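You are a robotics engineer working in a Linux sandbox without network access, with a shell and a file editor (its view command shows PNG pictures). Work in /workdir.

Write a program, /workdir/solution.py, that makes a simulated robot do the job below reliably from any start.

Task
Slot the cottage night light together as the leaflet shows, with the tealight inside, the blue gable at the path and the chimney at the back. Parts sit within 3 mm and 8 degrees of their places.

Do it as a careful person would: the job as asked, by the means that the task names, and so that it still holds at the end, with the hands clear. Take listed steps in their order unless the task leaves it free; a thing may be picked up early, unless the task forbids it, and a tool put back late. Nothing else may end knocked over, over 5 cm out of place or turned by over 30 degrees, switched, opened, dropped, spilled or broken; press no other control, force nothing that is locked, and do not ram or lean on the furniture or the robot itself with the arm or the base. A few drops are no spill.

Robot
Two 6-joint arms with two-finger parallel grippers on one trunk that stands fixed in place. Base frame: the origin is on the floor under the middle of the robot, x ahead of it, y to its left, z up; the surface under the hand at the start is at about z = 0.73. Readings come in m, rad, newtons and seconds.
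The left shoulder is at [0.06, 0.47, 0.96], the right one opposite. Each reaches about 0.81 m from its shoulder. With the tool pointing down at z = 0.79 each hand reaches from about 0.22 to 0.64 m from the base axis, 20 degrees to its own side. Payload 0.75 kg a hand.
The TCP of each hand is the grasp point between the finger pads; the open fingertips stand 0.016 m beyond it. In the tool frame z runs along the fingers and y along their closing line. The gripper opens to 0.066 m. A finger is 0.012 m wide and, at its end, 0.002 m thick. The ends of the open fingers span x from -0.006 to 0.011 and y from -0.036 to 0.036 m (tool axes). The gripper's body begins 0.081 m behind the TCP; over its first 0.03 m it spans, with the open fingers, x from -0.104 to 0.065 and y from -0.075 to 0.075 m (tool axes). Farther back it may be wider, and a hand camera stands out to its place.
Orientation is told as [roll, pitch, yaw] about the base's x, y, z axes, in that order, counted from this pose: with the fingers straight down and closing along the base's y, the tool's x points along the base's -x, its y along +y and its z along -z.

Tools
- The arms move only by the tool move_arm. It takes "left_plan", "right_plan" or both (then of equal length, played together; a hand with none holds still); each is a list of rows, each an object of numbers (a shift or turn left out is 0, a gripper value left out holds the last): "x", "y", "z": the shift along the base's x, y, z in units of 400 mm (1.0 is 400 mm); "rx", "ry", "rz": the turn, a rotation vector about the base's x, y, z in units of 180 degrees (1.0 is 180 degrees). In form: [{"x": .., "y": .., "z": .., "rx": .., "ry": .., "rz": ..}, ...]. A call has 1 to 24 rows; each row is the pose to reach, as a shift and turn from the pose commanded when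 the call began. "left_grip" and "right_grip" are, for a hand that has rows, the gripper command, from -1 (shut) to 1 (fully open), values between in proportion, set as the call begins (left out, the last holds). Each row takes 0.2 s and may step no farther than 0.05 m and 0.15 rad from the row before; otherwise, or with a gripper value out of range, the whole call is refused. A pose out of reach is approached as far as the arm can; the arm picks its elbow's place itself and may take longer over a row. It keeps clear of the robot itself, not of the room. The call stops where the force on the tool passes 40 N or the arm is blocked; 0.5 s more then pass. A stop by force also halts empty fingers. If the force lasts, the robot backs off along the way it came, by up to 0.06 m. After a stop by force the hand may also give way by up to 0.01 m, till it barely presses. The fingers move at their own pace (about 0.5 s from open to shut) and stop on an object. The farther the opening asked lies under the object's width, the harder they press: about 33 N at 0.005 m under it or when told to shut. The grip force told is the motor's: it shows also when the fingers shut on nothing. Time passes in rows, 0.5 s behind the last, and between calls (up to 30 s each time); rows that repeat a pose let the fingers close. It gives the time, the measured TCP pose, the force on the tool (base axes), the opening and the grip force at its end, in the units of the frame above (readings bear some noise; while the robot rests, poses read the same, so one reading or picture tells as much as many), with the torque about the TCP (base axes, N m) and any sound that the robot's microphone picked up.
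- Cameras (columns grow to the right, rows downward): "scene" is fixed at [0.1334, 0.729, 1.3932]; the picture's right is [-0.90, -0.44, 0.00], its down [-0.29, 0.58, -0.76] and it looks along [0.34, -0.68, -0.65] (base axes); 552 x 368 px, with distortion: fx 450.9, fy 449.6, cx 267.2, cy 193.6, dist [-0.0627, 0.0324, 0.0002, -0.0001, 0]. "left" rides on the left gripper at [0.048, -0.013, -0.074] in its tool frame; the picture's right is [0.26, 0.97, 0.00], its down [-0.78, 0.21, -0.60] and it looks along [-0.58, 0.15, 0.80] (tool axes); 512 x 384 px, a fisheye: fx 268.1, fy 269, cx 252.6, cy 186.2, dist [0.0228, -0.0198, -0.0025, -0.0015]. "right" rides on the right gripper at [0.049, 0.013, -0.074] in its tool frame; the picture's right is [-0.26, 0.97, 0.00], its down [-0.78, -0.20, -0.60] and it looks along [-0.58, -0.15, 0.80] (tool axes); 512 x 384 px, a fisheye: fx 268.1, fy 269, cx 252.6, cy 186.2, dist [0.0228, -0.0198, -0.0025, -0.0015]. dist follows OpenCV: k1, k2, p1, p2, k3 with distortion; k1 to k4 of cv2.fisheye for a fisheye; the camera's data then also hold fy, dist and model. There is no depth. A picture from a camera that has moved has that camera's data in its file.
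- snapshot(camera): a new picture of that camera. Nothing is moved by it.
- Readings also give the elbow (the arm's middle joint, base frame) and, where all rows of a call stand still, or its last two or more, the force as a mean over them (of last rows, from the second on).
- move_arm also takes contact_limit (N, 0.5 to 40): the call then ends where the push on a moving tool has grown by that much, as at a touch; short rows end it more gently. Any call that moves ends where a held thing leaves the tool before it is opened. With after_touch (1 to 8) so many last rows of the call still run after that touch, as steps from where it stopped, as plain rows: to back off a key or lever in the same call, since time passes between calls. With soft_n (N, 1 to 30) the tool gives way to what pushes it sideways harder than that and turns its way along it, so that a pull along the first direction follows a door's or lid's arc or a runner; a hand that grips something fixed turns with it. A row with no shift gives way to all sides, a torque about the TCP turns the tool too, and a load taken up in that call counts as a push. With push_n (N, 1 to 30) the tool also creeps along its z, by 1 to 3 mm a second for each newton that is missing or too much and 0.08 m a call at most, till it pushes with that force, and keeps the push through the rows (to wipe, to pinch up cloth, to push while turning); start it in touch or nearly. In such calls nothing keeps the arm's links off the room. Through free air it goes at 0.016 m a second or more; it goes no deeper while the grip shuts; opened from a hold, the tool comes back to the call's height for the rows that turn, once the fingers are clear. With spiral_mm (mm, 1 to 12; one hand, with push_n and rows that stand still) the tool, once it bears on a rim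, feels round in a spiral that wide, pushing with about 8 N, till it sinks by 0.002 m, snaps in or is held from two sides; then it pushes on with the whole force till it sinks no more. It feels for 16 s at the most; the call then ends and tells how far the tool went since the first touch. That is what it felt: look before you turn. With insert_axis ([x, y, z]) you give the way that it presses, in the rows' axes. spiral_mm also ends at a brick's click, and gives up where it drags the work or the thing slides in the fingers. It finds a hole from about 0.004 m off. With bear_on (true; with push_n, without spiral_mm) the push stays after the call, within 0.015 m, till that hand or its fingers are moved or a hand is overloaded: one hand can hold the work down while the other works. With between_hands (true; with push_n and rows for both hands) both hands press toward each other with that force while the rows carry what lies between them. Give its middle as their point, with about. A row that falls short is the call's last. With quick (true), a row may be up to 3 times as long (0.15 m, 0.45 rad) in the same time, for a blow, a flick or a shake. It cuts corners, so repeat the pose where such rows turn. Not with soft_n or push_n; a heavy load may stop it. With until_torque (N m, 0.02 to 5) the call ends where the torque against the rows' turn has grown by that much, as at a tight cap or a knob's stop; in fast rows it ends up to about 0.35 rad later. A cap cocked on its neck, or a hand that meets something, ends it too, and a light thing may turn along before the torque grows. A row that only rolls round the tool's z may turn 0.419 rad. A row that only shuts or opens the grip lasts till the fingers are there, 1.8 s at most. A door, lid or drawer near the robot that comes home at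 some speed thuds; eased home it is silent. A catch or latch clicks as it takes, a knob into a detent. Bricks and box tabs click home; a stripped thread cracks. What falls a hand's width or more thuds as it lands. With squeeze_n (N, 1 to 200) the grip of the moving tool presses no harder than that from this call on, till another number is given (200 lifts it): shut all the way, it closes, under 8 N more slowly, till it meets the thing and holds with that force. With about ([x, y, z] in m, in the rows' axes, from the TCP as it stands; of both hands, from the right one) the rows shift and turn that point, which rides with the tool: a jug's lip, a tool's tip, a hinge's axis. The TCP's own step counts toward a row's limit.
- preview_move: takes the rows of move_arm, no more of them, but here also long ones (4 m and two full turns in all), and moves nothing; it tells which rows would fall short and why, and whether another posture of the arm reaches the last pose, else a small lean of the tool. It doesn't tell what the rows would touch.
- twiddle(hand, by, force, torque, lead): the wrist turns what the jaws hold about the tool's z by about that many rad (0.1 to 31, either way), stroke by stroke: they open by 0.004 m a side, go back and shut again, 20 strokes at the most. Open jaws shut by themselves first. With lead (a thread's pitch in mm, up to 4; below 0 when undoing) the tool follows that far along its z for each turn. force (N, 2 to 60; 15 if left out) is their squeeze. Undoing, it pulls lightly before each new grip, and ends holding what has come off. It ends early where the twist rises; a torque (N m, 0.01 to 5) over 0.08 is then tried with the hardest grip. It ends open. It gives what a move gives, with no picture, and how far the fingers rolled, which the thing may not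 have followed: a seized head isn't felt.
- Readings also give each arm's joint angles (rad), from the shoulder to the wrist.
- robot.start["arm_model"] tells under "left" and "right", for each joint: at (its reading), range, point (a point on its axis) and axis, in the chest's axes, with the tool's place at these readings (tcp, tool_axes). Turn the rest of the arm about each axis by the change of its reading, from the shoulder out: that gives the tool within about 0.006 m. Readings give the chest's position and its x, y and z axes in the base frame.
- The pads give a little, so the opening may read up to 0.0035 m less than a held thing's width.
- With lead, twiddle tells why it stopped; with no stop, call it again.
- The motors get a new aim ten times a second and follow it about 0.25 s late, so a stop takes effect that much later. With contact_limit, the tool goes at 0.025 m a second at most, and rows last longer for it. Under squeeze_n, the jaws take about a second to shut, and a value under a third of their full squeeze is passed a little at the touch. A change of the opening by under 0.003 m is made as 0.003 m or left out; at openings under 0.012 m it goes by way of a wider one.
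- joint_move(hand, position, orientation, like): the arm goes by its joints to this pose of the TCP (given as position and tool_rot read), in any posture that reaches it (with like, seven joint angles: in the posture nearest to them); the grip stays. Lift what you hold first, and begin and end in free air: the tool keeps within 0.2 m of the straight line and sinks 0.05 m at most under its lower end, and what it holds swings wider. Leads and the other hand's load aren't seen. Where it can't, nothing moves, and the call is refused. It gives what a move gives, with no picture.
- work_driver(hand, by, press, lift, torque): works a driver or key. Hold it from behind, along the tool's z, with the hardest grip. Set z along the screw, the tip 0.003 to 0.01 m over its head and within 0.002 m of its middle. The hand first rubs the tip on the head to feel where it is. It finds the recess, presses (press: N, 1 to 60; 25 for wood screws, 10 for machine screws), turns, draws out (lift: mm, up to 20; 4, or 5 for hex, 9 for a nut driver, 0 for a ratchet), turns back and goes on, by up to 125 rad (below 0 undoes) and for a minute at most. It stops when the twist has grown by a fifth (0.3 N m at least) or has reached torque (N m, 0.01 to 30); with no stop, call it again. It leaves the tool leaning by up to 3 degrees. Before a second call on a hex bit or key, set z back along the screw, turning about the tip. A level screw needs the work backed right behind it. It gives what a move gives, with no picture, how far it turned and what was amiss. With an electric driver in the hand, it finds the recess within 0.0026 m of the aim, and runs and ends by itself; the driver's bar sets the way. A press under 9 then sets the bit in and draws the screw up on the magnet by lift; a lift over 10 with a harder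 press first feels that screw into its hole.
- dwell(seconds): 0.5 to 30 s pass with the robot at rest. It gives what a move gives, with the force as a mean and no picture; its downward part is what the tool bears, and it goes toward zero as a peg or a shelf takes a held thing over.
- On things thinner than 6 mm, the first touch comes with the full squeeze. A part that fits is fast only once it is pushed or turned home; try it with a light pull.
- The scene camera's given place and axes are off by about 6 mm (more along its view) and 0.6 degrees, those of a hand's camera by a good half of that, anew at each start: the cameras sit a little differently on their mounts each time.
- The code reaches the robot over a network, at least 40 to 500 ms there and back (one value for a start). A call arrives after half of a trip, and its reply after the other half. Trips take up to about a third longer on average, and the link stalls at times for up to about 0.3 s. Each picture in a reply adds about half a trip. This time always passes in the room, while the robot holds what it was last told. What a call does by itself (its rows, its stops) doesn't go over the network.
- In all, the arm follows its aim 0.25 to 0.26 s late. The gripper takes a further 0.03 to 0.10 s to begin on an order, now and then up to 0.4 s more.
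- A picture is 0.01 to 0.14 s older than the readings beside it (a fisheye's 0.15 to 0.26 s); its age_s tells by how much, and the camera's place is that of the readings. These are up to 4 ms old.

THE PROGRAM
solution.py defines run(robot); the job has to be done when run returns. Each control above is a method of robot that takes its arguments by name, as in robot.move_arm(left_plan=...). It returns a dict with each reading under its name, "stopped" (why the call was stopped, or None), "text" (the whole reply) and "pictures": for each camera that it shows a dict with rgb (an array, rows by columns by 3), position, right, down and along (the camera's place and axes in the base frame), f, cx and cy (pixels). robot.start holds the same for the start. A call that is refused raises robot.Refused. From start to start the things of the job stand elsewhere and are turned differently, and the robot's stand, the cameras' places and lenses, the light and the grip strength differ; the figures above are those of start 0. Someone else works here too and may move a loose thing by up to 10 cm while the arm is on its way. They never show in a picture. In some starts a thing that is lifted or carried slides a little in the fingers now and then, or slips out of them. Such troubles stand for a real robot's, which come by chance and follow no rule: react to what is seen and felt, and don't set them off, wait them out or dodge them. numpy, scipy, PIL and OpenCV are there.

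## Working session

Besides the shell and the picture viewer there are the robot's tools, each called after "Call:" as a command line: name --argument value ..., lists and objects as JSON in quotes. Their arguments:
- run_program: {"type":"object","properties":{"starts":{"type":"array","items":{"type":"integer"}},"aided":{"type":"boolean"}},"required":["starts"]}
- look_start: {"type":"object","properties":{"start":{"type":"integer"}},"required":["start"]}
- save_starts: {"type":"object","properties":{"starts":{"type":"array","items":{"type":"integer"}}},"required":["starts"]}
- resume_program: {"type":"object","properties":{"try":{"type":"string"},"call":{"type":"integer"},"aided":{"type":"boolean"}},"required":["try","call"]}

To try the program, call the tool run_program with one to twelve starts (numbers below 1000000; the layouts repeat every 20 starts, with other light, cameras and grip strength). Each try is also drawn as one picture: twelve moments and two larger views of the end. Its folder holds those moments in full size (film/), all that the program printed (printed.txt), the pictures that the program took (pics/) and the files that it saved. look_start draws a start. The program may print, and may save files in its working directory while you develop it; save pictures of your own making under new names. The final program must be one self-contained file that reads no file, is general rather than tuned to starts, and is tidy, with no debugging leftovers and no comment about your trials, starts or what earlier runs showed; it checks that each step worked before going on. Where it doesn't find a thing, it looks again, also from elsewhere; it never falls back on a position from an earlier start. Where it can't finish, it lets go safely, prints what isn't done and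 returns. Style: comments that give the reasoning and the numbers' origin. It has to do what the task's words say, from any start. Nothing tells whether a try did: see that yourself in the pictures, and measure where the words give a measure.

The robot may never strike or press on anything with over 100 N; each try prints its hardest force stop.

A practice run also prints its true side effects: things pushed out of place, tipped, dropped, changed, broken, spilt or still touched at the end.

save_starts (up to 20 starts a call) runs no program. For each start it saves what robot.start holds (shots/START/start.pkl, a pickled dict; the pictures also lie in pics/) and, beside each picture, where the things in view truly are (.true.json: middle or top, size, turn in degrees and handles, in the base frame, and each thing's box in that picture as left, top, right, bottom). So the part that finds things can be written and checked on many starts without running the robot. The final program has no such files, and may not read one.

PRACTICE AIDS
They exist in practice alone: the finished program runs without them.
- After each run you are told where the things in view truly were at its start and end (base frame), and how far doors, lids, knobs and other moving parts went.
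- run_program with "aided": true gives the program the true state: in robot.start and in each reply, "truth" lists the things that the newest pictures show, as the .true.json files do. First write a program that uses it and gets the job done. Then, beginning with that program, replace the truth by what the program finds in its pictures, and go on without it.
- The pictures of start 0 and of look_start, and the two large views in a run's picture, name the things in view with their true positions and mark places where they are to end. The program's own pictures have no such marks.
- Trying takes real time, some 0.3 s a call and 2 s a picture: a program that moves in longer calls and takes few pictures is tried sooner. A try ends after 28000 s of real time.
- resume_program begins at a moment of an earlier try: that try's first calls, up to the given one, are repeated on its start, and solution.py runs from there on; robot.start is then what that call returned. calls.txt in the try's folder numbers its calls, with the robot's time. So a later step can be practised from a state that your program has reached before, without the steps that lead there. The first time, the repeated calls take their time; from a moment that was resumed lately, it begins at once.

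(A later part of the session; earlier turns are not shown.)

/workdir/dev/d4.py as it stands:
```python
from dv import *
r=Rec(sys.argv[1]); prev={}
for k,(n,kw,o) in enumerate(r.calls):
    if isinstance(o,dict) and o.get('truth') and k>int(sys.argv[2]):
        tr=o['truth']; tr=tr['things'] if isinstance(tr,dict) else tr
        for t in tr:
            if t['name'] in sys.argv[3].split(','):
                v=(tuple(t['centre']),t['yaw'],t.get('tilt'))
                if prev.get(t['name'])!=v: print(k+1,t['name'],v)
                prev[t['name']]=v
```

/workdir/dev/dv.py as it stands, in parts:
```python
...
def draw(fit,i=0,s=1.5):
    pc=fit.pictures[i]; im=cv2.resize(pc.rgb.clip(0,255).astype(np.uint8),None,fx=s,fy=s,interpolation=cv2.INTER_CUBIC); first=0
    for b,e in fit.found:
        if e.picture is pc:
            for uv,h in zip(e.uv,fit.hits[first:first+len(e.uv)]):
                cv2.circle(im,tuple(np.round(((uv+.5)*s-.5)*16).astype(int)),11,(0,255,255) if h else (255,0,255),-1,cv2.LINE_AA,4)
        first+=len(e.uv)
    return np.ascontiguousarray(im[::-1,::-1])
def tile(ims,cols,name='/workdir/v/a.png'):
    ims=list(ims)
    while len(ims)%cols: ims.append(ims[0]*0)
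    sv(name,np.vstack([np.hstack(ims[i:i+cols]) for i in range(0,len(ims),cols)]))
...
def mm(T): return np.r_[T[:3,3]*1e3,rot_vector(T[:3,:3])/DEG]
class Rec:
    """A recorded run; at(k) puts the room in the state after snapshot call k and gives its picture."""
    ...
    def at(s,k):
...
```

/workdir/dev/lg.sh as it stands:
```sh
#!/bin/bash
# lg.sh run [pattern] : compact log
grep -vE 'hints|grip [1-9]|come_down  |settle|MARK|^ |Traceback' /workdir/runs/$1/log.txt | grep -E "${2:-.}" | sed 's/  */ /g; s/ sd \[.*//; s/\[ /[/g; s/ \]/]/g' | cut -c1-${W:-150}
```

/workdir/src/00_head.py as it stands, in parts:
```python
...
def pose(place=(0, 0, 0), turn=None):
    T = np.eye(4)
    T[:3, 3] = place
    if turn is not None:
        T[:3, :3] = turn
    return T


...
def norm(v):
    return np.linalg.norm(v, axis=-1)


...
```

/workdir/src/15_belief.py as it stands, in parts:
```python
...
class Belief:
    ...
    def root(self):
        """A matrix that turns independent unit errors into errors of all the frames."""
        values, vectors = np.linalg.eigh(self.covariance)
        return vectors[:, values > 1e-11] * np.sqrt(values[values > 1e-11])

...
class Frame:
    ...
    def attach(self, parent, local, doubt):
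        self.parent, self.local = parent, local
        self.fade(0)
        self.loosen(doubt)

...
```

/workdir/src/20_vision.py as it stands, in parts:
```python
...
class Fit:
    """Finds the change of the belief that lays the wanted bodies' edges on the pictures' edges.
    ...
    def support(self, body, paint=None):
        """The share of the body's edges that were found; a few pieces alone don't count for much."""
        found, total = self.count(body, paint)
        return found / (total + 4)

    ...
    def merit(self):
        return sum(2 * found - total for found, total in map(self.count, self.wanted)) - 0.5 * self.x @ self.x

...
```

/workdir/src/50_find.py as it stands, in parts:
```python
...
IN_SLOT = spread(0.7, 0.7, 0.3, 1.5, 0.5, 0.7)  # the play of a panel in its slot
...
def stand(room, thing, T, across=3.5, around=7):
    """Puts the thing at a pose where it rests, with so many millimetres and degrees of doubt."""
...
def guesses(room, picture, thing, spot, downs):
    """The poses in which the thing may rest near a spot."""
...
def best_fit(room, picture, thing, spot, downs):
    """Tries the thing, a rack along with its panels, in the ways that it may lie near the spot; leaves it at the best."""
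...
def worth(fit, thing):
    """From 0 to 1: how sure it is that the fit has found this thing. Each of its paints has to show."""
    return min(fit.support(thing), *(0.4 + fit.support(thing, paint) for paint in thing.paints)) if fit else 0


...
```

Call:
run_program --starts '[24,25,27,29,30,31,32,36,37,38]' --aided true

```text
start 24: the program ran to its end; ended at 1441 s after 1183 calls; force stops 0; side effects: none; picture: runs/023_start24/film.png
truly, at the start (base frame, m): cottage base middle [0.415, 0.079, 0.738], turned -79.0 degrees; door gable middle [0.518, 0.417, 0.783], turned -88.0 degrees; side wall panel middle [0.451, 0.415, 0.76], turned -88.0 degrees; tabbed tree half middle [0.387, 0.414, 0.769], turned -88.0 degrees; picket fence middle [0.326, 0.412, 0.753], turned -88.0 degrees; window gable middle [0.521, 0.297, 0.783], turned -88.0 degrees; side wall panel middle [0.454, 0.295, 0.76], turned -88.0 degrees; tabbed tree half middle [0.391, 0.294, 0.769], turned -88.0 degrees; picket fence middle [0.329, 0.292, 0.753], turned -88.0 degrees; pointed tree half middle [0.424, -0.3, 0.769], turned -95.0 degrees; pointed tree half middle [0.489, -0.306, 0.769], turned -95.0 degrees; battery tealight middle [0.303, -0.116, 0.762], turned -14.0 degrees; cottage roof middle [0.465, -0.183, 0.778], turned -95.0 degrees; chimney pot middle [0.444, -0.387, 0.743], turned -58.0 degrees; snowman figure middle [0.639, -0.17, 0.755], turned -108.0 degrees; roof board middle [0.401, -0.223, 0.736], turned -95.0 degrees
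truly, at the end (base frame, m): cottage base middle [0.352, 0.051, 0.738], turned 1.0 degrees; door gable middle [0.352, 0.041, 0.785], turned 1.0 degrees; side wall panel middle [0.316, 0.072, 0.772], turned -90.0 degrees; tabbed tree half middle [0.263, 0.075, 0.771], turned 0.0 degrees; picket fence middle [0.418, -0.014, 0.755], turned -179.0 degrees; window gable middle [0.352, 0.105, 0.785], turned 1.0 degrees; side wall panel middle [0.388, 0.073, 0.772], turned -90.0 degrees; tabbed tree half middle [0.44, 0.077, 0.771], turned -180.0 degrees; picket fence middle [0.288, -0.015, 0.755], turned -179.0 degrees; pointed tree half middle [0.263, 0.075, 0.781], turned 90.0 degrees; pointed tree half middle [0.439, 0.077, 0.781], turned -90.0 degrees; cottage roof middle [0.352, 0.073, 0.826], turned 1.0 degrees; chimney pot middle [0.352, 0.105, 0.864], turned -97.0 degrees; snowman figure middle [0.277, 0.02, 0.762], turned -61.0 degrees; wall board middle [0.422, 0.354, 0.736], turned -88.0 degrees; roof board middle [0.401, -0.223, 0.736], turned -95.0 degrees
The night light is put together.

start 25: the program ran to its end; ended at 1699 s after 1167 calls; force stops 0; side effects: none; picture: runs/023_start25/film.png
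truly, at the start (base frame, m): cottage base middle [0.423, 0.029, 0.738], turned -90.0 degrees; door gable middle [0.473, 0.378, 0.783], turned -88.0 degrees; side wall panel middle [0.407, 0.375, 0.76], turned -88.0 degrees; tabbed tree half middle [0.343, 0.372, 0.769], turned -88.0 degrees; picket fence middle [0.282, 0.37, 0.753], turned -88.0 degrees; window gable middle [0.478, 0.258, 0.783], turned -88.0 degrees; side wall panel middle [0.412, 0.255, 0.76], turned -88.0 degrees; tabbed tree half middle [0.348, 0.252, 0.769], turned -88.0 degrees; picket fence middle [0.287, 0.25, 0.753], turned -88.0 degrees; pointed tree half middle [0.399, -0.349, 0.769], turned -88.0 degrees; pointed tree half middle [0.464, -0.347, 0.769], turned -88.0 degrees; battery tealight middle [0.293, -0.209, 0.762], turned -88.0 degrees; cottage roof middle [0.44, -0.185, 0.778], turned -2.0 degrees; chimney pot middle [0.416, -0.278, 0.755], turned -140.0 degrees; snowman figure middle [0.482, -0.462, 0.755], turned -128.0 degrees; wall board middle [0.379, 0.314, 0.736], turned -88.0 degrees
truly, at the end (base frame, m): cottage base middle [0.342, 0.056, 0.738], turned -1.0 degrees; door gable middle [0.342, 0.046, 0.785], turned -1.0 degrees; side wall panel middle [0.306, 0.079, 0.772], turned -91.0 degrees; tabbed tree half middle [0.254, 0.083, 0.771], turned -1.0 degrees; picket fence middle [0.405, -0.011, 0.755], turned 179.0 degrees; window gable middle [0.343, 0.11, 0.785], turned -1.0 degrees; side wall panel middle [0.379, 0.077, 0.772], turned -91.0 degrees; tabbed tree half middle [0.431, 0.079, 0.771], turned 179.0 degrees; picket fence middle [0.276, -0.008, 0.755], turned 179.0 degrees; pointed tree half middle [0.254, 0.083, 0.781], turned 89.0 degrees;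 pointed tree half middle [0.431, 0.08, 0.781], turned -91.0 degrees; cottage roof middle [0.342, 0.079, 0.826], turned -1.0 degrees; chimney pot middle [0.343, 0.111, 0.864], turned -10.0 degrees; snowman figure middle [0.266, 0.028, 0.762], turned 64.0 degrees; wall board middle [0.379, 0.314, 0.736], turned -88.0 degrees; roof board middle [0.366, -0.276, 0.736], turned -88.0 degrees
The night light is put together.

start 27: the program ran to its end; ended at 1790 s after 1175 calls; force stops 0; side effects: none; picture: runs/023_start27/film.png
truly, at the start (base frame, m): cottage base middle [0.418, 0.105, 0.738], turned -90.0 degrees; door gable middle [0.519, 0.465, 0.783], turned -90.0 degrees; side wall panel middle [0.452, 0.464, 0.76], turned -90.0 degrees; tabbed tree half middle [0.389, 0.464, 0.769], turned -90.0 degrees; picket fence middle [0.327, 0.464, 0.753], turned -90.0 degrees; window gable middle [0.52, 0.345, 0.783], turned -90.0 degrees; side wall panel middle [0.453, 0.344, 0.76], turned -90.0 degrees; tabbed tree half middle [0.389, 0.344, 0.769], turned -90.0 degrees; picket fence middle [0.328, 0.344, 0.753], turned -90.0 degrees; pointed tree half middle [0.433, -0.282, 0.769], turned -94.0 degrees; pointed tree half middle [0.498, -0.286, 0.769], turned -94.0 degrees; battery tealight middle [0.352, -0.153, 0.762], turned -116.0 degrees; cottage roof middle [0.472, -0.164, 0.778], turned -94.0 degrees; chimney pot middle [0.364, -0.227, 0.755], turned -42.0 degrees; snowman figure middle [0.53, -0.047, 0.755], turned -165.0 degrees; wall board middle [0.423, 0.404, 0.736], turned -90.0 degrees
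truly, at the end (base frame, m): cottage base middle [0.342, 0.048, 0.738], turned -3.0 degrees; door gable middle [0.341, 0.038, 0.785], turned 177.0 degrees; side wall panel middle [0.307, 0.072, 0.772], turned 87.0 degrees; tabbed tree half middle [0.255, 0.077, 0.771], turned 177.0 degrees; picket fence middle [0.403, -0.021, 0.755], turned 177.0 degrees; window gable middle [0.345, 0.102, 0.785], turned -3.0 degrees; side wall panel middle [0.379, 0.068, 0.772], turned -93.0 degrees; tabbed tree half middle [0.431, 0.069, 0.771], turned 177.0 degrees; picket fence middle [0.274, -0.014, 0.755], turned 177.0 degrees; pointed tree half middle [0.255, 0.077, 0.781], turned 87.0 degrees; pointed tree half middle [0.431, 0.069, 0.781], turned -93.0 degrees; cottage roof middle [0.343, 0.07, 0.826], turned -3.0 degrees; chimney pot middle [0.345, 0.102, 0.864], turned 83.0 degrees; snowman figure middle [0.265, 0.021, 0.762], turned -138.0 degrees; wall board middle [0.422, 0.404, 0.736], turned -90.0 degrees; roof board middle [0.408, -0.205, 0.736], turned -94.0 degrees
The night light is put together.

start 29: the program ran to its end; ended at 1900 s after 1319 calls; force stops 0; side effects: none; picture: runs/023_start29/film.png
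truly, at the start (base frame, m): cottage base middle [0.423, 0.048, 0.738], turned -177.0 degrees; door gable middle [0.498, 0.402, 0.783], turned -103.0 degrees; side wall panel middle [0.432, 0.417, 0.76], turned -103.0 degrees; tabbed tree half middle [0.37, 0.43, 0.769], turned -103.0 degrees; picket fence middle [0.31, 0.444, 0.753], turned -103.0 degrees; window gable middle [0.471, 0.285, 0.783], turned -103.0 degrees; side wall panel middle [0.406, 0.3, 0.76], turned -103.0 degrees; tabbed tree half middle [0.344, 0.313, 0.769], turned -103.0 degrees; picket fence middle [0.284, 0.327, 0.753], turned -103.0 degrees; pointed tree half middle [0.445, -0.315, 0.769], turned -90.0 degrees; pointed tree half middle [0.51, -0.315, 0.769], turned -90.0 degrees; battery tealight middle [0.327, -0.081, 0.75], turned 140.0 degrees; cottage roof middle [0.448, -0.123, 0.778], turned 18.0 degrees; chimney pot middle [0.475, -0.369, 0.743], turned -22.0 degrees; snowman figure middle [0.401, -0.422, 0.755], turned 30.0 degrees; wall board middle [0.39, 0.365, 0.736], turned -103.0 degrees
truly, at the end (base frame, m): cottage base middle [0.332, 0.049, 0.738], turned -2.0 degrees; door gable middle [0.332, 0.039, 0.785], turned 178.0 degrees; side wall panel middle [0.297, 0.072, 0.772], turned 88.0 degrees; tabbed tree half middle [0.245, 0.077, 0.771], turned 178.0 degrees; picket fence middle [0.395, -0.019, 0.755], turned -2.0 degrees; window gable middle [0.334, 0.102, 0.785], turned -2.0 degrees; side wall panel middle [0.369, 0.069, 0.772], turned -92.0 degrees; tabbed tree half middle [0.421, 0.07, 0.771], turned 178.0 degrees; picket fence middle [0.265, -0.014, 0.755], turned 178.0 degrees; pointed tree half middle [0.246, 0.077, 0.781], turned 88.0 degrees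; pointed tree half middle [0.421, 0.071, 0.781], turned -92.0 degrees; cottage roof middle [0.333, 0.071, 0.826], turned -2.0 degrees; chimney pot middle [0.334, 0.104, 0.864], turned -39.0 degrees; snowman figure middle [0.256, 0.022, 0.762], turned -138.0 degrees; wall board middle [0.392, 0.364, 0.736], turned -103.0 degrees; roof board middle [0.416, -0.24, 0.736], turned -90.0 degrees
the side wall sticks 1 mm above its place
The night light is put together.

start 30: the program ran to its end; ended at 2064 s after 1191 calls; force stops 0; side effects: none; picture: runs/023_start30/film.png
truly, at the start (base frame, m): cottage base middle [0.432, -0.017, 0.738], turned 12.0 degrees; door gable middle [0.495, 0.313, 0.783], turned -96.0 degrees; side wall panel middle [0.428, 0.32, 0.76], turned -96.0 degrees; tabbed tree half middle [0.365, 0.326, 0.769], turned -96.0 degrees; picket fence middle [0.304, 0.332, 0.753], turned -96.0 degrees; window gable middle [0.483, 0.194, 0.783], turned -96.0 degrees; side wall panel middle [0.417, 0.2, 0.76], turned -96.0 degrees; tabbed tree half middle [0.353, 0.207, 0.769], turned -96.0 degrees; picket fence middle [0.292, 0.213, 0.753], turned -96.0 degrees; pointed tree half middle [0.43, -0.416, 0.769], turned -97.0 degrees; pointed tree half middle [0.495, -0.424, 0.769], turned -97.0 degrees; battery tealight middle [0.366, -0.194, 0.756], turned 67.0 degrees; cottage roof middle [0.52, -0.263, 0.772], turned -96.0 degrees; chimney pot middle [0.399, -0.512, 0.743], turned -113.0 degrees; snowman figure middle [0.487, -0.519, 0.755], turned -156.0 degrees; wall board middle [0.393, 0.263, 0.736], turned -96.0 degrees
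truly, at the end (base frame, m): cottage base middle [0.341, 0.044, 0.738], turned 0.0 degrees; door gable middle [0.341, 0.034, 0.785], turned -1.0 degrees; side wall panel middle [0.305, 0.066, 0.772], turned -91.0 degrees; tabbed tree half middle [0.253, 0.069, 0.771], turned 0.0 degrees; picket fence middle [0.406, -0.022, 0.755], turned 180.0 degrees; window gable middle [0.342, 0.098, 0.785], turned -1.0 degrees; side wall panel middle [0.378, 0.065, 0.772], turned -91.0 degrees; tabbed tree half middle [0.43, 0.068, 0.771], turned 0.0 degrees; picket fence middle [0.276, -0.021, 0.755], turned 180.0 degrees; pointed tree half middle [0.253, 0.07, 0.781], turned 90.0 degrees; pointed tree half middle [0.43, 0.069, 0.781], turned 89.0 degrees; cottage roof middle [0.342, 0.067, 0.826], turned -1.0 degrees; chimney pot middle [0.342, 0.099, 0.864], turned 112.0 degrees; snowman figure middle [0.267, 0.014, 0.762], turned 38.0 degrees; roof board middle [0.409, -0.338, 0.736], turned -97.0 degrees; wall board middle [0.391, 0.263, 0.736], turned -96.0 degrees
The night light is put together.

start 31: the program ran to its end; ended at 1794 s after 1400 calls; force stops 0; side effects: cottage fence1 is still touched; picture: runs/023_start31/film.png
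truly, at the start (base frame, m): cottage base middle [0.41, 0.124, 0.738], turned 15.0 degrees; door gable middle [0.493, 0.484, 0.783], turned -85.0 degrees; side wall panel middle [0.426, 0.479, 0.76], turned -85.0 degrees; tabbed tree half middle [0.363, 0.474, 0.769], turned -85.0 degrees; picket fence middle [0.302, 0.469, 0.753], turned -85.0 degrees; window gable middle [0.503, 0.365, 0.783], turned -85.0 degrees; side wall panel middle [0.436, 0.359, 0.76], turned -85.0 degrees; tabbed tree half middle [0.373, 0.354, 0.769], turned -85.0 degrees; picket fence middle [0.311, 0.349, 0.753], turned -85.0 degrees; pointed tree half middle [0.456, -0.27, 0.769], turned -90.0 degrees; pointed tree half middle [0.521, -0.27, 0.769], turned -90.0 degrees; battery tealight middle [0.407, -0.054, 0.75], turned 57.0 degrees; cottage roof middle [0.486, -0.15, 0.778], turned -90.0 degrees; chimney pot middle [0.312, -0.18, 0.755], turned 17.0 degrees; snowman figure middle [0.528, -0.027, 0.755], turned 150.0 degrees; wall board middle [0.401, 0.417, 0.736], turned -85.0 degrees
truly, at the end (base frame, m): cottage base middle [0.344, 0.046, 0.738], turned 4.0 degrees; door gable middle [0.344, 0.036, 0.785], turned -177.0 degrees; side wall panel middle [0.306, 0.066, 0.772], turned 94.0 degrees; tabbed tree half middle [0.255, 0.066, 0.771], turned -176.0 degrees; picket fence middle [0.445, -0.037, 0.801], turned -178.0 degrees; window gable middle [0.34, 0.1, 0.785], turned 3.0 degrees; side wall panel middle [0.378, 0.07, 0.772], turned -86.0 degrees; tabbed tree half middle [0.43, 0.077, 0.771], turned -177.0 degrees; picket fence middle [0.311, 0.349, 0.753], turned -85.0 degrees; pointed tree half middle [0.255, 0.066, 0.781], turned 94.0 degrees; pointed tree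 half middle [0.43, 0.077, 0.781], turned -86.0 degrees; cottage roof middle [0.342, 0.069, 0.826], turned 4.0 degrees; snowman figure middle [0.27, 0.012, 0.762], turned 148.0 degrees; roof board middle [0.425, -0.195, 0.736], turned -90.0 degrees; cottage night light leaflet middle [0.709, 0.118, 0.863], turned -88.0 degrees; green test lead middle [0.519, -0.44, 0.733]
the fingers closed to 0 mm on the tealight
the tealight isn't where it was
the pointed tree half sticks 2 mm above its place
the snowman doesn't show where it should
the fence doesn't go in
no free way for the left arm
no free way for the left arm
no free way for the left arm
no free way for the left arm
no free way for the left arm
no free way for the left arm
Not done, as too many tries failed for the fence. Not in place: fence, fence
no free way for the left arm
no free way for the left arm
no free way for the left arm
no free way for the left arm

start 32: the program ran to its end; ended at 1247 s after 552 calls; force stops 0; side effects: none; picture: runs/023_start32/film.png
truly, at the start (base frame, m): cottage base middle [0.481, 0.078, 0.738], turned -93.0 degrees; door gable middle [0.468, 0.424, 0.783], turned -84.0 degrees; side wall panel middle [0.402, 0.418, 0.76], turned -84.0 degrees; tabbed tree half middle [0.338, 0.412, 0.769], turned -84.0 degrees; picket fence middle [0.277, 0.406, 0.753], turned -84.0 degrees; window gable middle [0.48, 0.305, 0.783], turned -84.0 degrees; side wall panel middle [0.413, 0.298, 0.76], turned -84.0 degrees; tabbed tree half middle [0.35, 0.292, 0.769], turned -84.0 degrees; picket fence middle [0.289, 0.286, 0.753], turned -84.0 degrees; pointed tree half middle [0.445, -0.315, 0.769], turned -90.0 degrees; battery tealight middle [0.304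, -0.068, 0.75], turned -21.0 degrees; cottage roof middle [0.338, -0.283, 0.778], turned 104.0 degrees; snowman figure middle [0.391, -0.422, 0.755], turned -61.0 degrees; roof board middle [0.415, -0.24, 0.736], turned -90.0 degrees; wall board middle [0.378, 0.355, 0.736], turned -84.0 degrees
truly, at the end (base frame, m): cottage base middle [0.343, 0.047, 0.738], turned -2.0 degrees; door gable middle [0.462, 0.424, 0.783], turned -84.0 degrees; side wall panel middle [0.402, 0.418, 0.76], turned -84.0 degrees; window gable middle [0.48, 0.305, 0.783], turned -84.0 degrees; side wall panel middle [0.413, 0.298, 0.76], turned -84.0 degrees; tabbed tree half middle [0.339, 0.339, 0.744], turned -150.0 degrees; picket fence middle [0.289, 0.286, 0.753], turned -84.0 degrees; pointed tree half middle [0.445, -0.315, 0.769], turned -90.0 degrees; pointed tree half middle [0.51, -0.315, 0.769], turned -90.0 degrees; battery tealight middle [0.344, 0.069, 0.756], turned 111.0 degrees; cottage roof middle [0.338, -0.283, 0.778], turned 104.0 degrees; chimney pot middle [0.571, -0.327, 0.743], turned -34.0 degrees; snowman figure middle [0.391, -0.422, 0.755], turned -61.0 degrees; wall board middle [0.378, 0.355, 0.736], turned -84.0 degrees; roof board middle [0.415, -0.24, 0.736], turned -90.0 degrees; green test lead middle [0.519, -0.49, 0.733]
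the blue gable isn't where it was
couldn't find the blue gable
couldn't find the blue gable
couldn't find the blue gable
couldn't find the blue gable
couldn't find the blue gable
couldn't find the blue gable
Not done, as too many tries failed for the blue gable. Not in place: blue gable, window gable, side wall, side wall, roof, chimney pot, tabbed tree half, tabbed tree half, pointed tree half, pointed tree half, snowman, fence, fence

start 36: the program ran to its end; ended at 1958 s after 1420 calls; force stops 0; side effects: none; picture: runs/023_start36/film.png
truly, at the start (base frame, m): cottage base middle [0.493, 0.033, 0.738], turned -91.0 degrees; door gable middle [0.555, 0.429, 0.783], turned -84.0 degrees; side wall panel middle [0.489, 0.422, 0.76], turned -84.0 degrees; tabbed tree half middle [0.426, 0.415, 0.769], turned -84.0 degrees; picket fence middle [0.365, 0.408, 0.753], turned -84.0 degrees; window gable middle [0.569, 0.31, 0.783], turned -84.0 degrees; side wall panel middle [0.502, 0.302, 0.76], turned -84.0 degrees; tabbed tree half middle [0.439, 0.295, 0.769], turned -84.0 degrees; picket fence middle [0.378, 0.288, 0.753], turned -84.0 degrees; pointed tree half middle [0.481, -0.329, 0.769], turned -98.0 degrees; pointed tree half middle [0.545, -0.338, 0.769], turned -98.0 degrees; battery tealight middle [0.358, -0.067, 0.75], turned 123.0 degrees; cottage roof middle [0.528, -0.214, 0.778], turned -98.0 degrees; chimney pot middle [0.533, -0.128, 0.743], turned -129.0 degrees; snowman figure middle [0.291, -0.072, 0.755], turned -153.0 degrees; roof board middle [0.462, -0.25, 0.736], turned -98.0 degrees
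truly, at the end (base frame, m): cottage base middle [0.344, 0.049, 0.738], turned -4.0 degrees; door gable middle [0.344, 0.039, 0.785], turned -4.0 degrees; side wall panel middle [0.31, 0.073, 0.772], turned -94.0 degrees; tabbed tree half middle [0.258, 0.079, 0.771], turned -4.0 degrees; picket fence middle [0.405, -0.02, 0.755], turned 176.0 degrees; window gable middle [0.348, 0.103, 0.785], turned -4.0 degrees; side wall panel middle [0.382, 0.068, 0.772], turned -94.0 degrees; tabbed tree half middle [0.434, 0.068, 0.771], turned 176.0 degrees; picket fence middle [0.275, -0.012, 0.755], turned 176.0 degrees; pointed tree half middle [0.258, 0.079, 0.781], turned -94.0 degrees; pointed tree half middle [0.433, 0.069, 0.781], turned -94.0 degrees; cottage roof middle [0.346, 0.071, 0.826], turned -4.0 degrees; chimney pot middle [0.348, 0.103, 0.864], turned -118.0 degrees; snowman figure middle [0.268, 0.024, 0.762], turned -38.0 degrees; wall board middle [0.465, 0.359, 0.736], turned -84.0 degrees; roof board middle [0.462, -0.25, 0.736], turned -98.0 degrees
the chimney pot sits askew
The night light is put together.

start 37: the program ran to its end; ended at 1674 s after 1185 calls; force stops 0; side effects: none; picture: runs/023_start37/film.png
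truly, at the start (base frame, m): cottage base middle [0.406, -0.021, 0.738], turned 102.0 degrees; door gable middle [0.468, 0.331, 0.783], turned -88.0 degrees; side wall panel middle [0.402, 0.328, 0.76], turned -88.0 degrees; tabbed tree half middle [0.338, 0.326, 0.769], turned -88.0 degrees; picket fence middle [0.277, 0.324, 0.753], turned -88.0 degrees; window gable middle [0.473, 0.211, 0.783], turned -88.0 degrees; side wall panel middle [0.406, 0.209, 0.76], turned -88.0 degrees; tabbed tree half middle [0.343, 0.206, 0.769], turned -88.0 degrees; picket fence middle [0.281, 0.204, 0.753], turned -88.0 degrees; pointed tree half middle [0.407, -0.438, 0.769], turned -89.0 degrees; pointed tree half middle [0.472, -0.437, 0.769], turned -89.0 degrees; battery tealight middle [0.275, -0.31, 0.762], turned 110.0 degrees; cottage roof middle [0.459, -0.268, 0.772], turned 81.0 degrees; chimney pot middle [0.323, -0.447, 0.755], turned -27.0 degrees; snowman figure middle [0.333, -0.197, 0.755], turned -88.0 degrees; roof board middle [0.376, -0.364, 0.736], turned -89.0 degrees
truly, at the end (base frame, m): cottage base middle [0.339, 0.053, 0.738], turned 1.0 degrees; door gable middle [0.339, 0.043, 0.785], turned 1.0 degrees; side wall panel middle [0.302, 0.075, 0.772], turned -90.0 degrees; tabbed tree half middle [0.251, 0.078, 0.771], turned 1.0 degrees; picket fence middle [0.404, -0.011, 0.755], turned -180.0 degrees; window gable middle [0.338, 0.107, 0.785], turned 0.0 degrees; side wall panel middle [0.375, 0.076, 0.772], turned -89.0 degrees; tabbed tree half middle [0.427, 0.079, 0.771], turned -179.0 degrees; picket fence middle [0.274, -0.013, 0.755], turned 1.0 degrees; pointed tree half middle [0.251, 0.078, 0.781], turned 90.0 degrees; pointed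 tree half middle [0.427, 0.08, 0.781], turned 91.0 degrees; cottage roof middle [0.338, 0.076, 0.826], turned 1.0 degrees; chimney pot middle [0.338, 0.108, 0.864], turned -104.0 degrees; snowman figure middle [0.264, 0.023, 0.762], turned 62.0 degrees; roof board middle [0.376, -0.363, 0.736], turned -89.0 degrees; wall board middle [0.374, 0.267, 0.736], turned -88.0 degrees
The night light is put together.

start 38: the program ran to its end; ended at 2321 s after 1170 calls; force stops 0; side effects: none; picture: runs/023_start38/film.png
truly, at the start (base frame, m): cottage base middle [0.461, 0.015, 0.738], turned -156.0 degrees; door gable middle [0.54, 0.371, 0.783], turned -91.0 degrees; side wall panel middle [0.473, 0.372, 0.76], turned -91.0 degrees; tabbed tree half middle [0.409, 0.374, 0.769], turned -91.0 degrees; picket fence middle [0.348, 0.376, 0.753], turned -91.0 degrees; window gable middle [0.537, 0.251, 0.783], turned -91.0 degrees; side wall panel middle [0.47, 0.253, 0.76], turned -91.0 degrees; tabbed tree half middle [0.406, 0.254, 0.769], turned -91.0 degrees; picket fence middle [0.345, 0.256, 0.753], turned -91.0 degrees; pointed tree half middle [0.511, -0.361, 0.769], turned -90.0 degrees; pointed tree half middle [0.576, -0.361, 0.769], turned -90.0 degrees; battery tealight middle [0.39, -0.195, 0.762], turned -90.0 degrees; cottage roof middle [0.418, -0.298, 0.778], turned -160.0 degrees; chimney pot middle [0.523, -0.451, 0.743], turned -164.0 degrees; snowman figure middle [0.411, -0.509, 0.755], turned -43.0 degrees; wall board middle [0.441, 0.313, 0.736], turned -91.0 degrees
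truly, at the end (base frame, m): cottage base middle [0.331, 0.098, 0.737], turned 6.0 degrees; door gable middle [0.342, 0.095, 0.793], turned 6.0 degrees; side wall panel middle [0.297, 0.121, 0.776], turned -74.0 degrees; tabbed tree half middle [0.409, 0.374, 0.769], turned -91.0 degrees; picket fence middle [0.348, 0.376, 0.753], turned -91.0 degrees; window gable middle [0.324, 0.156, 0.786], turned 6.0 degrees; side wall panel middle [0.369, 0.128, 0.779], turned -74.0 degrees; tabbed tree half middle [0.406, 0.254, 0.769], turned -91.0 degrees; picket fence middle [0.345, 0.256, 0.753], turned -91.0 degrees; pointed tree half middle [0.511, -0.361, 0.769], turned -90.0 degrees; pointed tree half middle [0.576, -0.361, 0.769], turned -90.0 degrees; battery tealight middle [0.328, 0.119, 0.755], turned 179.0 degrees; cottage roof middle [0.483, -0.078, 0.766], turned -59.0 degrees; chimney pot middle [0.523, -0.451, 0.743], turned -164.0 degrees; snowman figure middle [0.411, -0.509, 0.755], turned -43.0 degrees; wall board middle [0.441, 0.313, 0.736], turned -91.0 degrees
the fingers met something on their way to the base
the base doesn't show where it should
the tealight isn't where it was
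the base doesn't show where it should
the blue gable sits askew
the side wall isn't where it was
the blue gable sits askew
the side wall isn't where it was
couldn't find the side wall
couldn't find the side wall
couldn't find the side wall
couldn't find the side wall
couldn't find the side wall
couldn't find the side wall
Not done, as too many tries failed for the side wall. Not in place: side wall, side wall, roof, chimney pot, tabbed tree half, tabbed tree half, pointed tree half, pointed tree half, snowman, fence, fence
```

```bash
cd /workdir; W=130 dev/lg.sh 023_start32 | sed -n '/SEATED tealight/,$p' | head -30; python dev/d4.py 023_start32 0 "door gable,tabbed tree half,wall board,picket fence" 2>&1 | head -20
```

```text
[274] SEATED tealight off [3.3 1.8 1.9] yaw 22.4 tilt 0.1/0 | base off [3.4 1.4 0.9] yaw 0.4 tilt 0.1/0 misfit 0.17
[275] > come_down right blue gable lean 16
[279] fit036 ok chi 0.0
[279] < come_down TROUBLE the blue gable isn't where it was
[279] FAILED blue gable the blue gable isn't where it was
[280] > find_again blue gable
[280] > still_there blue gable
[286] < still_there False 0.7s
[286] > still_there left rack
[288] fit037 ok left r 0.92(197) chi 2.2
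[288] < still_there True 0.2s
[288] > search ['blue gable']
[327] < search TROUBLE couldn't find the blue gable
[327] < find_again TROUBLE couldn't find the blue gable
[327] FAILED blue gable couldn't find the blue gable
[328] > find_again blue gable
[328] > still_there blue gable
[334] < still_there False 0.7s
[334] > search ['blue gable']
[370] < search TROUBLE couldn't find the blue gable
[370] < find_again TROUBLE couldn't find the blue gable
[370] FAILED blue gable couldn't find the blue gable
[371] > find_again blue gable
[371] > still_there blue gable
[378] < still_there False 0.8s
[378] > search ['blue gable']
[415] < search TROUBLE couldn't find the blue gable
[415] < find_again TROUBLE couldn't find the blue gable
[415] FAILED blue gable couldn't find the blue gable
[416] > find_again blue gable
2 door gable ((0.468, 0.424, 0.783), -84.0, 2)
2 tabbed tree half ((0.338, 0.412, 0.769), -84.0, 2)
2 picket fence ((0.277, 0.406, 0.753), -84.0, 0)
2 tabbed tree half ((0.35, 0.292, 0.769), -84.0, 2)
2 picket fence ((0.289, 0.286, 0.753), -84.0, 0)
2 wall board ((0.378, 0.355, 0.736), -84.0, 0)
3 tabbed tree half ((0.338, 0.412, 0.769), -84.0, 2)
3 picket fence ((0.277, 0.406, 0.753), -84.0, 0)
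3 tabbed tree half ((0.35, 0.292, 0.769), -84.0, 2)
3 picket fence ((0.289, 0.286, 0.753), -84.0, 0)
4 tabbed tree half ((0.338, 0.412, 0.769), -84.0, 2)
4 picket fence ((0.277, 0.406, 0.753), -84.0, 0)
4 tabbed tree half ((0.35, 0.292, 0.769), -84.0, 2)
4 picket fence ((0.289, 0.286, 0.753), -84.0, 0)
5 tabbed tree half ((0.338, 0.412, 0.769), -84.0, 2)
5 picket fence ((0.277, 0.406, 0.753), -84.0, 0)
5 tabbed tree half ((0.35, 0.292, 0.769), -84.0, 2)
5 picket fence ((0.289, 0.286, 0.753), -84.0, 0)
6 tabbed tree half ((0.338, 0.412, 0.769), -84.0, 2)
6 picket fence ((0.277, 0.406, 0.753), -84.0, 0)
```

```bash
cd /workdir; cat dev/d4.py dev/rc.py | head -40
```

```text
from dv import *
r=Rec(sys.argv[1]); prev={}
for k,(n,kw,o) in enumerate(r.calls):
    if isinstance(o,dict) and o.get('truth') and k>int(sys.argv[2]):
        tr=o['truth']; tr=tr['things'] if isinstance(tr,dict) else tr
        for t in tr:
            if t['name'] in sys.argv[3].split(','):
                v=(tuple(t['centre']),t['yaw'],t.get('tilt'))
                if prev.get(t['name'])!=v: print(k+1,t['name'],v)
                prev[t['name']]=v
"""rc.py run a b : readings of calls a..b"""
import sys,pickle,glob,numpy as np
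R=pickle.load(open(sorted(glob.glob('/workdir/runs/%s*'%sys.argv[1]))[0]+'/rec.pkl','rb')); np.set_printoptions(linewidth=200,suppress=True,precision=1)
for k in range(int(sys.argv[2]),min(int(sys.argv[3]),len(R['calls']))+1):
    n,kw,o=R['calls'][k-1]
    if n=='snapshot': print(k,'snap',kw['camera']); continue
    h='left' if 'left_plan' in kw or kw.get('hand')=='left' else 'right'
    print(k,h[0],len(kw.get(h+'_plan',[])),np.array(o[h+'_position'])*1e3,np.array(o[h+'_tool_rot'])*57.3,'F',np.array(o[h+'_contact_force']),'T',np.array(o[h+'_wrist_torque'])*100,'o %.1f g %.1f'%(o[h+'_opening']*1e3,o[h+'_grasp_force']),kw.get(h+'_grip',''),o['stopped'] or '')
```

```bash
cd /workdir; export OMP_NUM_THREADS=1 OPENBLAS_NUM_THREADS=1; cat > dev/d4.py <<'E'
"""d4.py run from to [names]: changes of the truth"""
from dv import *
r=Rec(sys.argv[1]); seen={}; a,b=int(sys.argv[2]),int(sys.argv[3]); names=sys.argv[4].split(',') if len(sys.argv)>4 else None
for k,(n,kw,o) in enumerate(r.calls[:b]):
    if isinstance(o,dict) and o.get('truth'):
        tr=o['truth']; tr=tr['things'] if isinstance(tr,dict) else tr
        for t in tr:
            if 'yaw' not in t or names and not any(x in t['name'] for x in names): continue
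            v=np.r_[np.array(t['centre'])*1e3,t['yaw'],t.get('tilt',0)]; S=seen.setdefault(t['name'],[])
            if not any(np.abs(v-u).max()<2.5 for u,_ in S):
                if k>=a: print(k+1,t['name'],v.astype(int),'| last seen',min(S,key=lambda s:norm(s[0][:3]-v[:3]))[1] if S else '')
                S.append([v,k+1])
            else: min(S,key=lambda s:np.abs(s[0]-v).max())[1]=k+1
E
cd dev; python d4.py 023_start32 10 600 gable,tabbed,fence,board,side | head -20; grep -n "rack\|come_down" ../runs/023_start32/log.txt | head -20 | cut -c1-150
```

```text
120 tabbed tree half [ 339  339  744 -150   90] | last seen 119
134 tabbed tree half [ 339  339  746 -150   87] | last seen 133
376 door gable [471 425 783 -84   6] | last seen 375
421 door gable [462 424 783 -84   6] | last seen 375
509 door gable [461 420 785 -84   8] | last seen 508
16:[32] > search ['left rack']
17:[34]   hints left rack 0.93(379,353)
18:[34] > examine left rack [379.61 353.45 735.85]
20:[38]   hints left rack 0.14(382,368)
21:[40]   hints left rack 
22:[42]   hints left rack 0.64(401,-213)
23:[42] > examine left rack [ 401.2  -213.13  733.72]
32:[62] > search ['right rack']
33:[64]   hints right rack 0.81(421,-236)
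34:[64] > examine right rack [ 421.96 -236.31  735.66]
36:[68]   hints right rack 0.85(421,-236)
37:[71]   hints right rack 
38:[73]   hints right rack 
39:[75]   hints right rack 0.79(401,-257)
40:[77]   hints right rack 0.93(380,362)
41:[77] > examine right rack [380.38 362.24 735.82]
71:[101] > come_down left tealight lean 20
76:[116] < come_down  0.4s
89:[139] > come_down left base lean 16
94:[155] < come_down  0.3s
```

View /workdir/runs/023_start32/film.png

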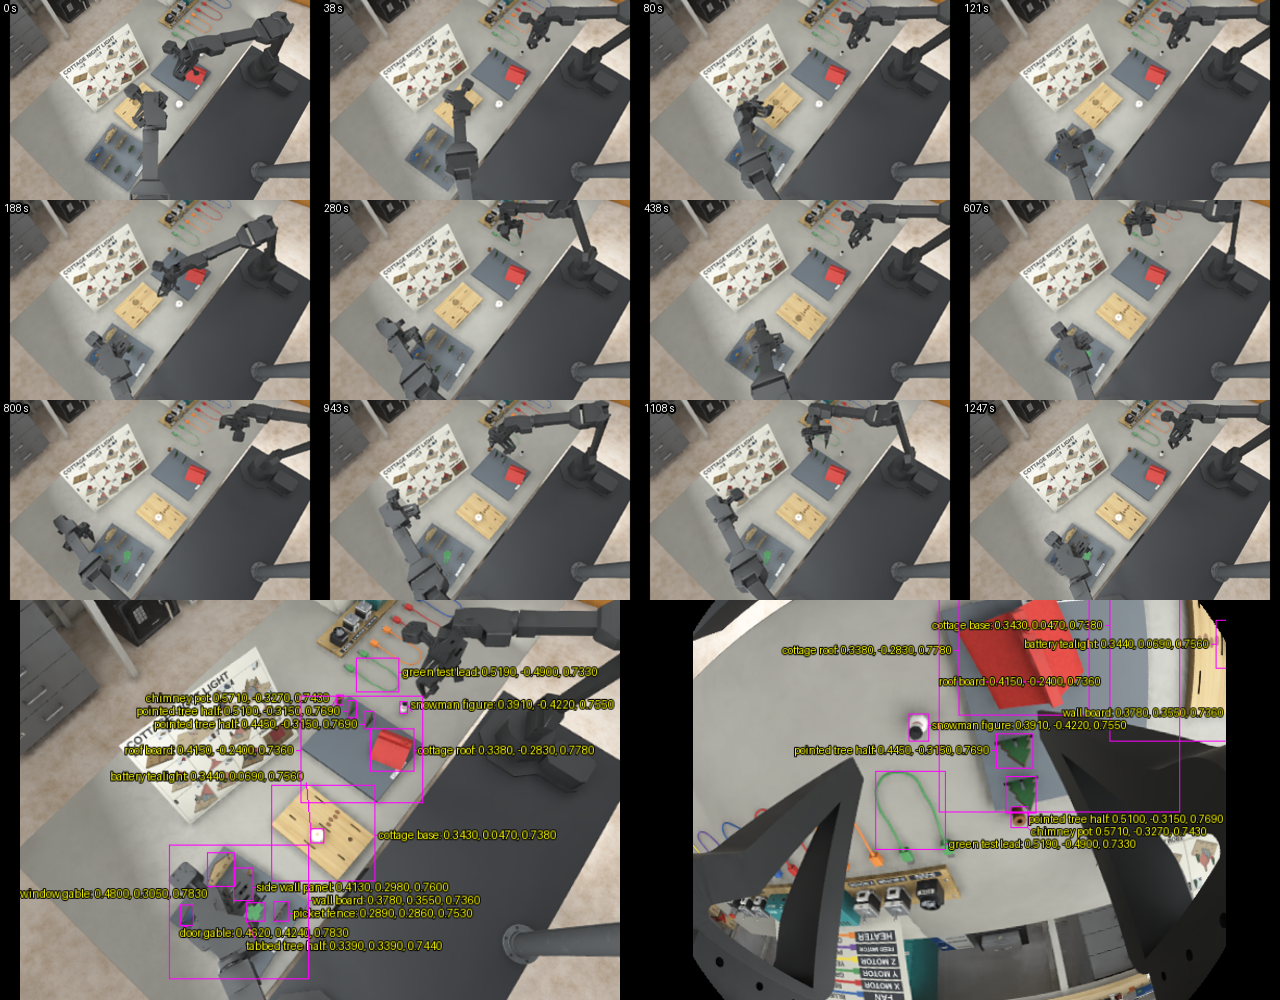

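```bash
cd /workdir; export OMP_NUM_THREADS=1 OPENBLAS_NUM_THREADS=1; sed -n 1,32p runs/023_start32/log.txt | cut -c1-200 | grep -v hints; cat > dev/t2.py <<'E'
from dv import *
r=Rec('023_start32'); room=r.room; th=room.racks[0]
pc=r.at(36); spot=np.array([.3796,.3535,.7358]); panels=[p for p in room.parts if p.racked and p.home[0] is th]
for p in panels: p.attach(*p.home,IN_SLOT)
ims=[]
for T in guesses(room,pc,th,spot,th.downs):
  for seed in (0,1):
    stand(room,th,T); f=Fit([pc],[th]+panels,seed); print(mm(T)[[0,1,5]],seed,'%.2f worth %.2f merit %.0f'%(f.support(th),worth(f,th),f.merit()),mm(th.pose(f.root@f.x))[[0,1,2,5]],['%.2f'%f.support(p) for p in panels])
f=best_fit(room,pc,th,spot,th.downs)
tile([draw(f)],1)
E
cd dev; python t2.py
```

```text
[0] fit001 ok  chi 6.2
[1] fit002 ok  chi 4.6
[4] fit003 ok  chi 0.1
[6] fit004 ok  chi 0.1
[7] > search ['base']
[9] > examine base [482.39  82.44 738.55]
[11] fit005 ok base 0.99(494) chi 2.8
[11] < examine True 1.4s
[11] < search  4.4s
[14] fit006 ok base 0.99(504) chi 2.4
[19] fit007 ok base 0.96(479) chi 7.7
[23] fit008 ok base 0.99(444) chi 0.8
[27] fit009 ok base 0.99(464) chi 2.5
[32] fit010 ok base 0.98(451) chi 0.3
[32] > search ['left rack']
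[34] > examine left rack [379.61 353.45 735.85]
[36] < examine False 2.3s
[42] > examine left rack [ 401.2  -213.13  733.72]
[44] fit011 ok left r 0.95(210) blue g 0.00(119) window 0.00(63) side w 0.02(28) side w 0.44(76) tabbed 0.00(63) tabbed 0.01(76) fence 0.00(57) fence 0.00(53) chi 15.2
[44] < examine True 2.4s
[44] < search  12.1s
[49] fit012 ok base 0.95(555) chi 2.6
[53] fit013 ok base 0.95(449) chi 2.9
[56] fit014 ok base 0.99(473) chi 2.0
[59] fit015 ok base 0.98(417) chi 4.4
[62] fit016 ok base 0.99(547) chi 3.3
[62] > search ['right rack']
[363.59 353.3    0.  ] 0 0.52 worth 0.52 merit -278 [360.88 338.91 741.54   5.78] ['0.16', '0.10', '0.04', '0.00', '0.05', '0.03', '0.24', '0.08']
[363.59 353.3    0.  ] 1 0.53 worth 0.53 merit -287 [360.83 338.99 741.83   5.79] ['0.16', '0.11', '0.05', '0.00', '0.05', '0.03', '0.24', '0.07']
[363.59 353.3  180.  ] 0 0.69 worth 0.69 merit -355 [ 361.28  339.54  738.23 -174.26] ['0.01', '0.02', '0.03', '0.02', '0.00', '0.00', '0.13', '0.00']
[363.59 353.3  180.  ] 1 0.69 worth 0.69 merit -352 [ 361.62  339.55  738.51 -174.26] ['0.01', '0.02', '0.04', '0.01', '0.00', '0.00', '0.10', '0.00']
[368.86 363.85 174.  ] 0 0.17 worth 0.17 merit -523 [371.18 374.7  741.17 174.22] ['0.05', '0.01', '0.11', '0.00', '0.07', '0.05', '0.07', '0.14']
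[368.86 363.85 174.  ] 1 0.13 worth 0.13 merit -524 [377.03 374.69 743.3  175.11] ['0.03', '0.06', '0.15', '0.00', '0.02', '0.05', '0.14', '0.14']
[368.86 363.85  -6.  ] 0 0.29 worth 0.29 merit -355 [370.95 354.67 743.03  -2.39] ['0.03', '0.04', '0.04', '0.14', '0.03', '0.11', '0.23', '0.09']
[368.86 363.85  -6.  ] 1 0.26 worth 0.26 merit -360 [369.48 356.68 741.68  -4.22] ['0.04', '0.06', '0.04', '0.18', '0.03', '0.10', '0.18', '0.12']
```

View /workdir/v/a.png

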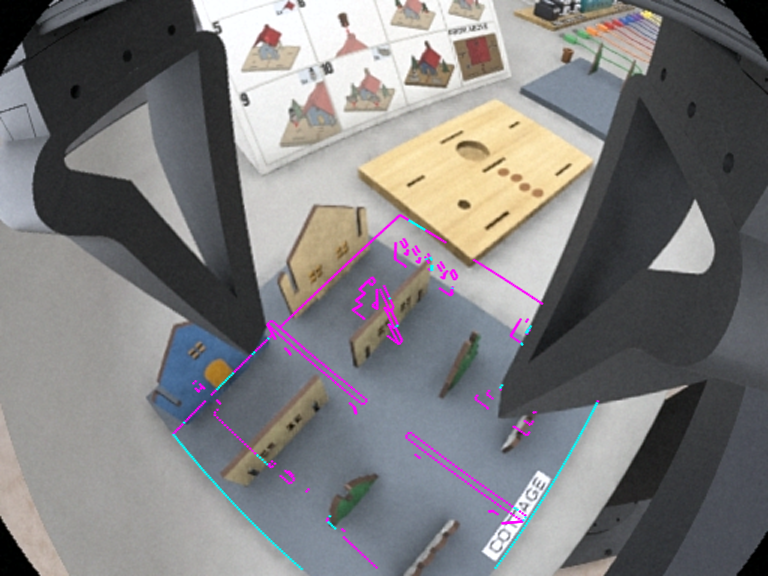

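```bash
cd /workdir; export OMP_NUM_THREADS=1 OPENBLAS_NUM_THREADS=1; W=140 dev/lg.sh 023_start38 | sed -n '/drag_base/,$p' | grep -v "look off\|pressed" | head -70; cd dev; python d4.py 023_start38 60 1200 base,tealight,roof,gable,side | head -40
```

```text
[84] > drag_base 39
[84] > come_down left base lean 12
[87] fit026 ok base 0.96(365) chi 5.9
[94] < come_down TROUBLE the fingers met something on their way to the base
[94] < drag_base TROUBLE the fingers met something on their way to the base
[94] FAILED tealight the fingers met something on their way to the base
[95] > inspect
[95] INSPECTED 
[96] > drag_base 39
[96] > come_down left base lean 12
[100] fit027 ok base 0.79(348) chi 1.7
[107] grip 0.0 -> 12.5 moved [-0.1 -0. -0.1]
[117] > still_there base
[120] fit028 ok base 0.89(443) chi 0.9
[120] < still_there True 0.4s
[120] < drag_base 0.8s
[121] > come_down right tealight lean 20
[124] fit029 ok tealig 0.88(83) chi 2.7
[134] grip 0.0 -> 36.5 moved [0.1 -0.2 0.1]
[135] > slot_in right tealight
[143] fit030 ok tealig 0.86(117) base 0.88(826) chi 10.1
[143] SLIDE tealight [0. -0.1 0.2] [-0. -0.3 -0.1]
[153] fit031 ok tealig 0.89(135) base 0.88(789) chi 2.9
[165] fit032 ok tealig 0.88(135) base 0.91(787) chi 8.3
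[182] fit033 ok tealig 0.90(135) base 0.89(788) chi 1.8
[200] fit034 ok tealig 0.86(136) base 0.88(790) chi 13.0
[221] fit035 ok tealig 0.93(141) base 0.88(766) chi 7.6
[238] fit036 ok tealig 0.54(118) base 0.89(746) chi 9.6
[248] fit037 ok tealig 0.51(117) base 0.84(754) chi 13.8
[262] fit038 ok tealig 0.51(88) chi 29.8
[262] < slot_in TROUBLE the base doesn't show where it should
[262] FAILED tealight the base doesn't show where it should
[263] > find_again base
[263] > still_there base
[270] < still_there False 0.9s
[270] > search ['base']
[272] > examine base [292.6 -37.04 737.37]
[275] fit039 ok base 0.93(259) chi 2.3
[275] < examine True 1.2s
[275] < search 2.7s
[275] < find_again 3.6s
[275] > put_away right
[275] > set_down right
[278] fit040 ok tealig 0.82(108) chi 3.6
[283] < set_down 0.3s
[283] < put_away 1.3s
[284] > inspect
[284] INSPECTED 
[285] > drag_base 11
[285] > come_down left base lean 1
[288] fit041 ok base 0.92(382) chi 0.4
[297] grip 0.0 -> 38.0 moved [0.2 0.5 -0.1]
[304] > still_there base
[307] fit042 ok base 0.89(531) chi 3.2
[307] < still_there True 0.4s
[307] < drag_base 0.7s
[308] > come_down right tealight lean 20
[312] fit043 ok chi 0.5
[312] < come_down TROUBLE the tealight isn't where it was
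[312] FAILED tealight the tealight isn't where it was
[313] > find_again tealight
[313] > still_there tealight
[319] < still_there False 0.5s
[319] > search ['tealight']
[321] > examine tealight [351.07 -445.59 751.2]
[323] fit044 ok tealig 0.93(86) chi 4.2
[325] fit045 ok tealig 0.92(79) chi 2.6
[325] < examine True 0.9s
[325] < search 3.3s
[325] < find_again 3.8s
108 cottage base [ 404   20  738 -123    0] | last seen 107
109 cottage base [404   4 738 -59   0] | last seen 108
110 cottage base [394  28 738  -8   0] | last seen 108
111 cottage base [357  48 738  -4   0] | last seen 110
112 cottage base [349  51 738  -1   0] | last seen 111
113 cottage base [345  52 738   0   0] | last seen 112
135 battery tealight [ 391 -193  793  -90    0] | last seen 134
137 battery tealight [354  27 812  98  14] | last seen 136
138 battery tealight [342  72 786  61   1] | last seen 137
144 battery tealight [344  75 785  61   1] | last seen 143
146 battery tealight [343  72 779  61   1] | last seen 145
147 battery tealight [344  73 776  61   1] | last seen 146
149 battery tealight [344  73 771  61   1] | last seen 148
156 battery tealight [343  73 768  61   1] | last seen 155
158 battery tealight [344  74 765  61   2] | last seen 157
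163 battery tealight [342  70 767  61   3] | last seen 162
197 battery tealight [343  72 770  62   5] | last seen 184
225 battery tealight [344  73 764  61   7] | last seen 216
228 battery tealight [344  73 763  61  14] | last seen 227
231 battery tealight [343  72 761  61  18] | last seen 230
249 battery tealight [343  70 762  61  14] | last seen 248
252 cottage base [342  48 738   1   0] | last seen 251
252 battery tealight [341  67 760  62  12] | last seen 251
254 cottage base [339  42 738   1   0] | last seen 253
254 battery tealight [338  63 756  63   0] | last seen 253
255 cottage base [336  36 737   1   1] | last seen 254
255 battery tealight [334  57 756  63   1] | last seen 254
256 cottage base [330  25 737   2   1] | last seen 255
256 battery tealight [328  46 756  64   1] | last seen 255
257 cottage base [318   5 737   3   1] | last seen 256
257 battery tealight [316  26 756  65   1] | last seen 256
258 cottage base [296 -36 737   6   1] | last seen 257
258 battery tealight [293 -16 759  66   1] | last seen 257
263 battery tealight [295 -12 774  66   4] | last seen 262
264 battery tealight [ 325 -360  982  156    2] | last seen 136
274 battery tealight [243 -19 911 140  12] | last seen 263
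276 battery tealight [ 342 -460  782  156    3] | last seen 273
277 battery tealight [ 341 -458  785  156    4] | last seen 276
279 battery tealight [ 348 -459  785  156    2] | last seen 276
281 battery tealight [ 345 -459  788  156    2] | last seen 280Exception ignored on flushing sys.stdout:
BrokenPipeError: [Errno 32] Broken pipe
```

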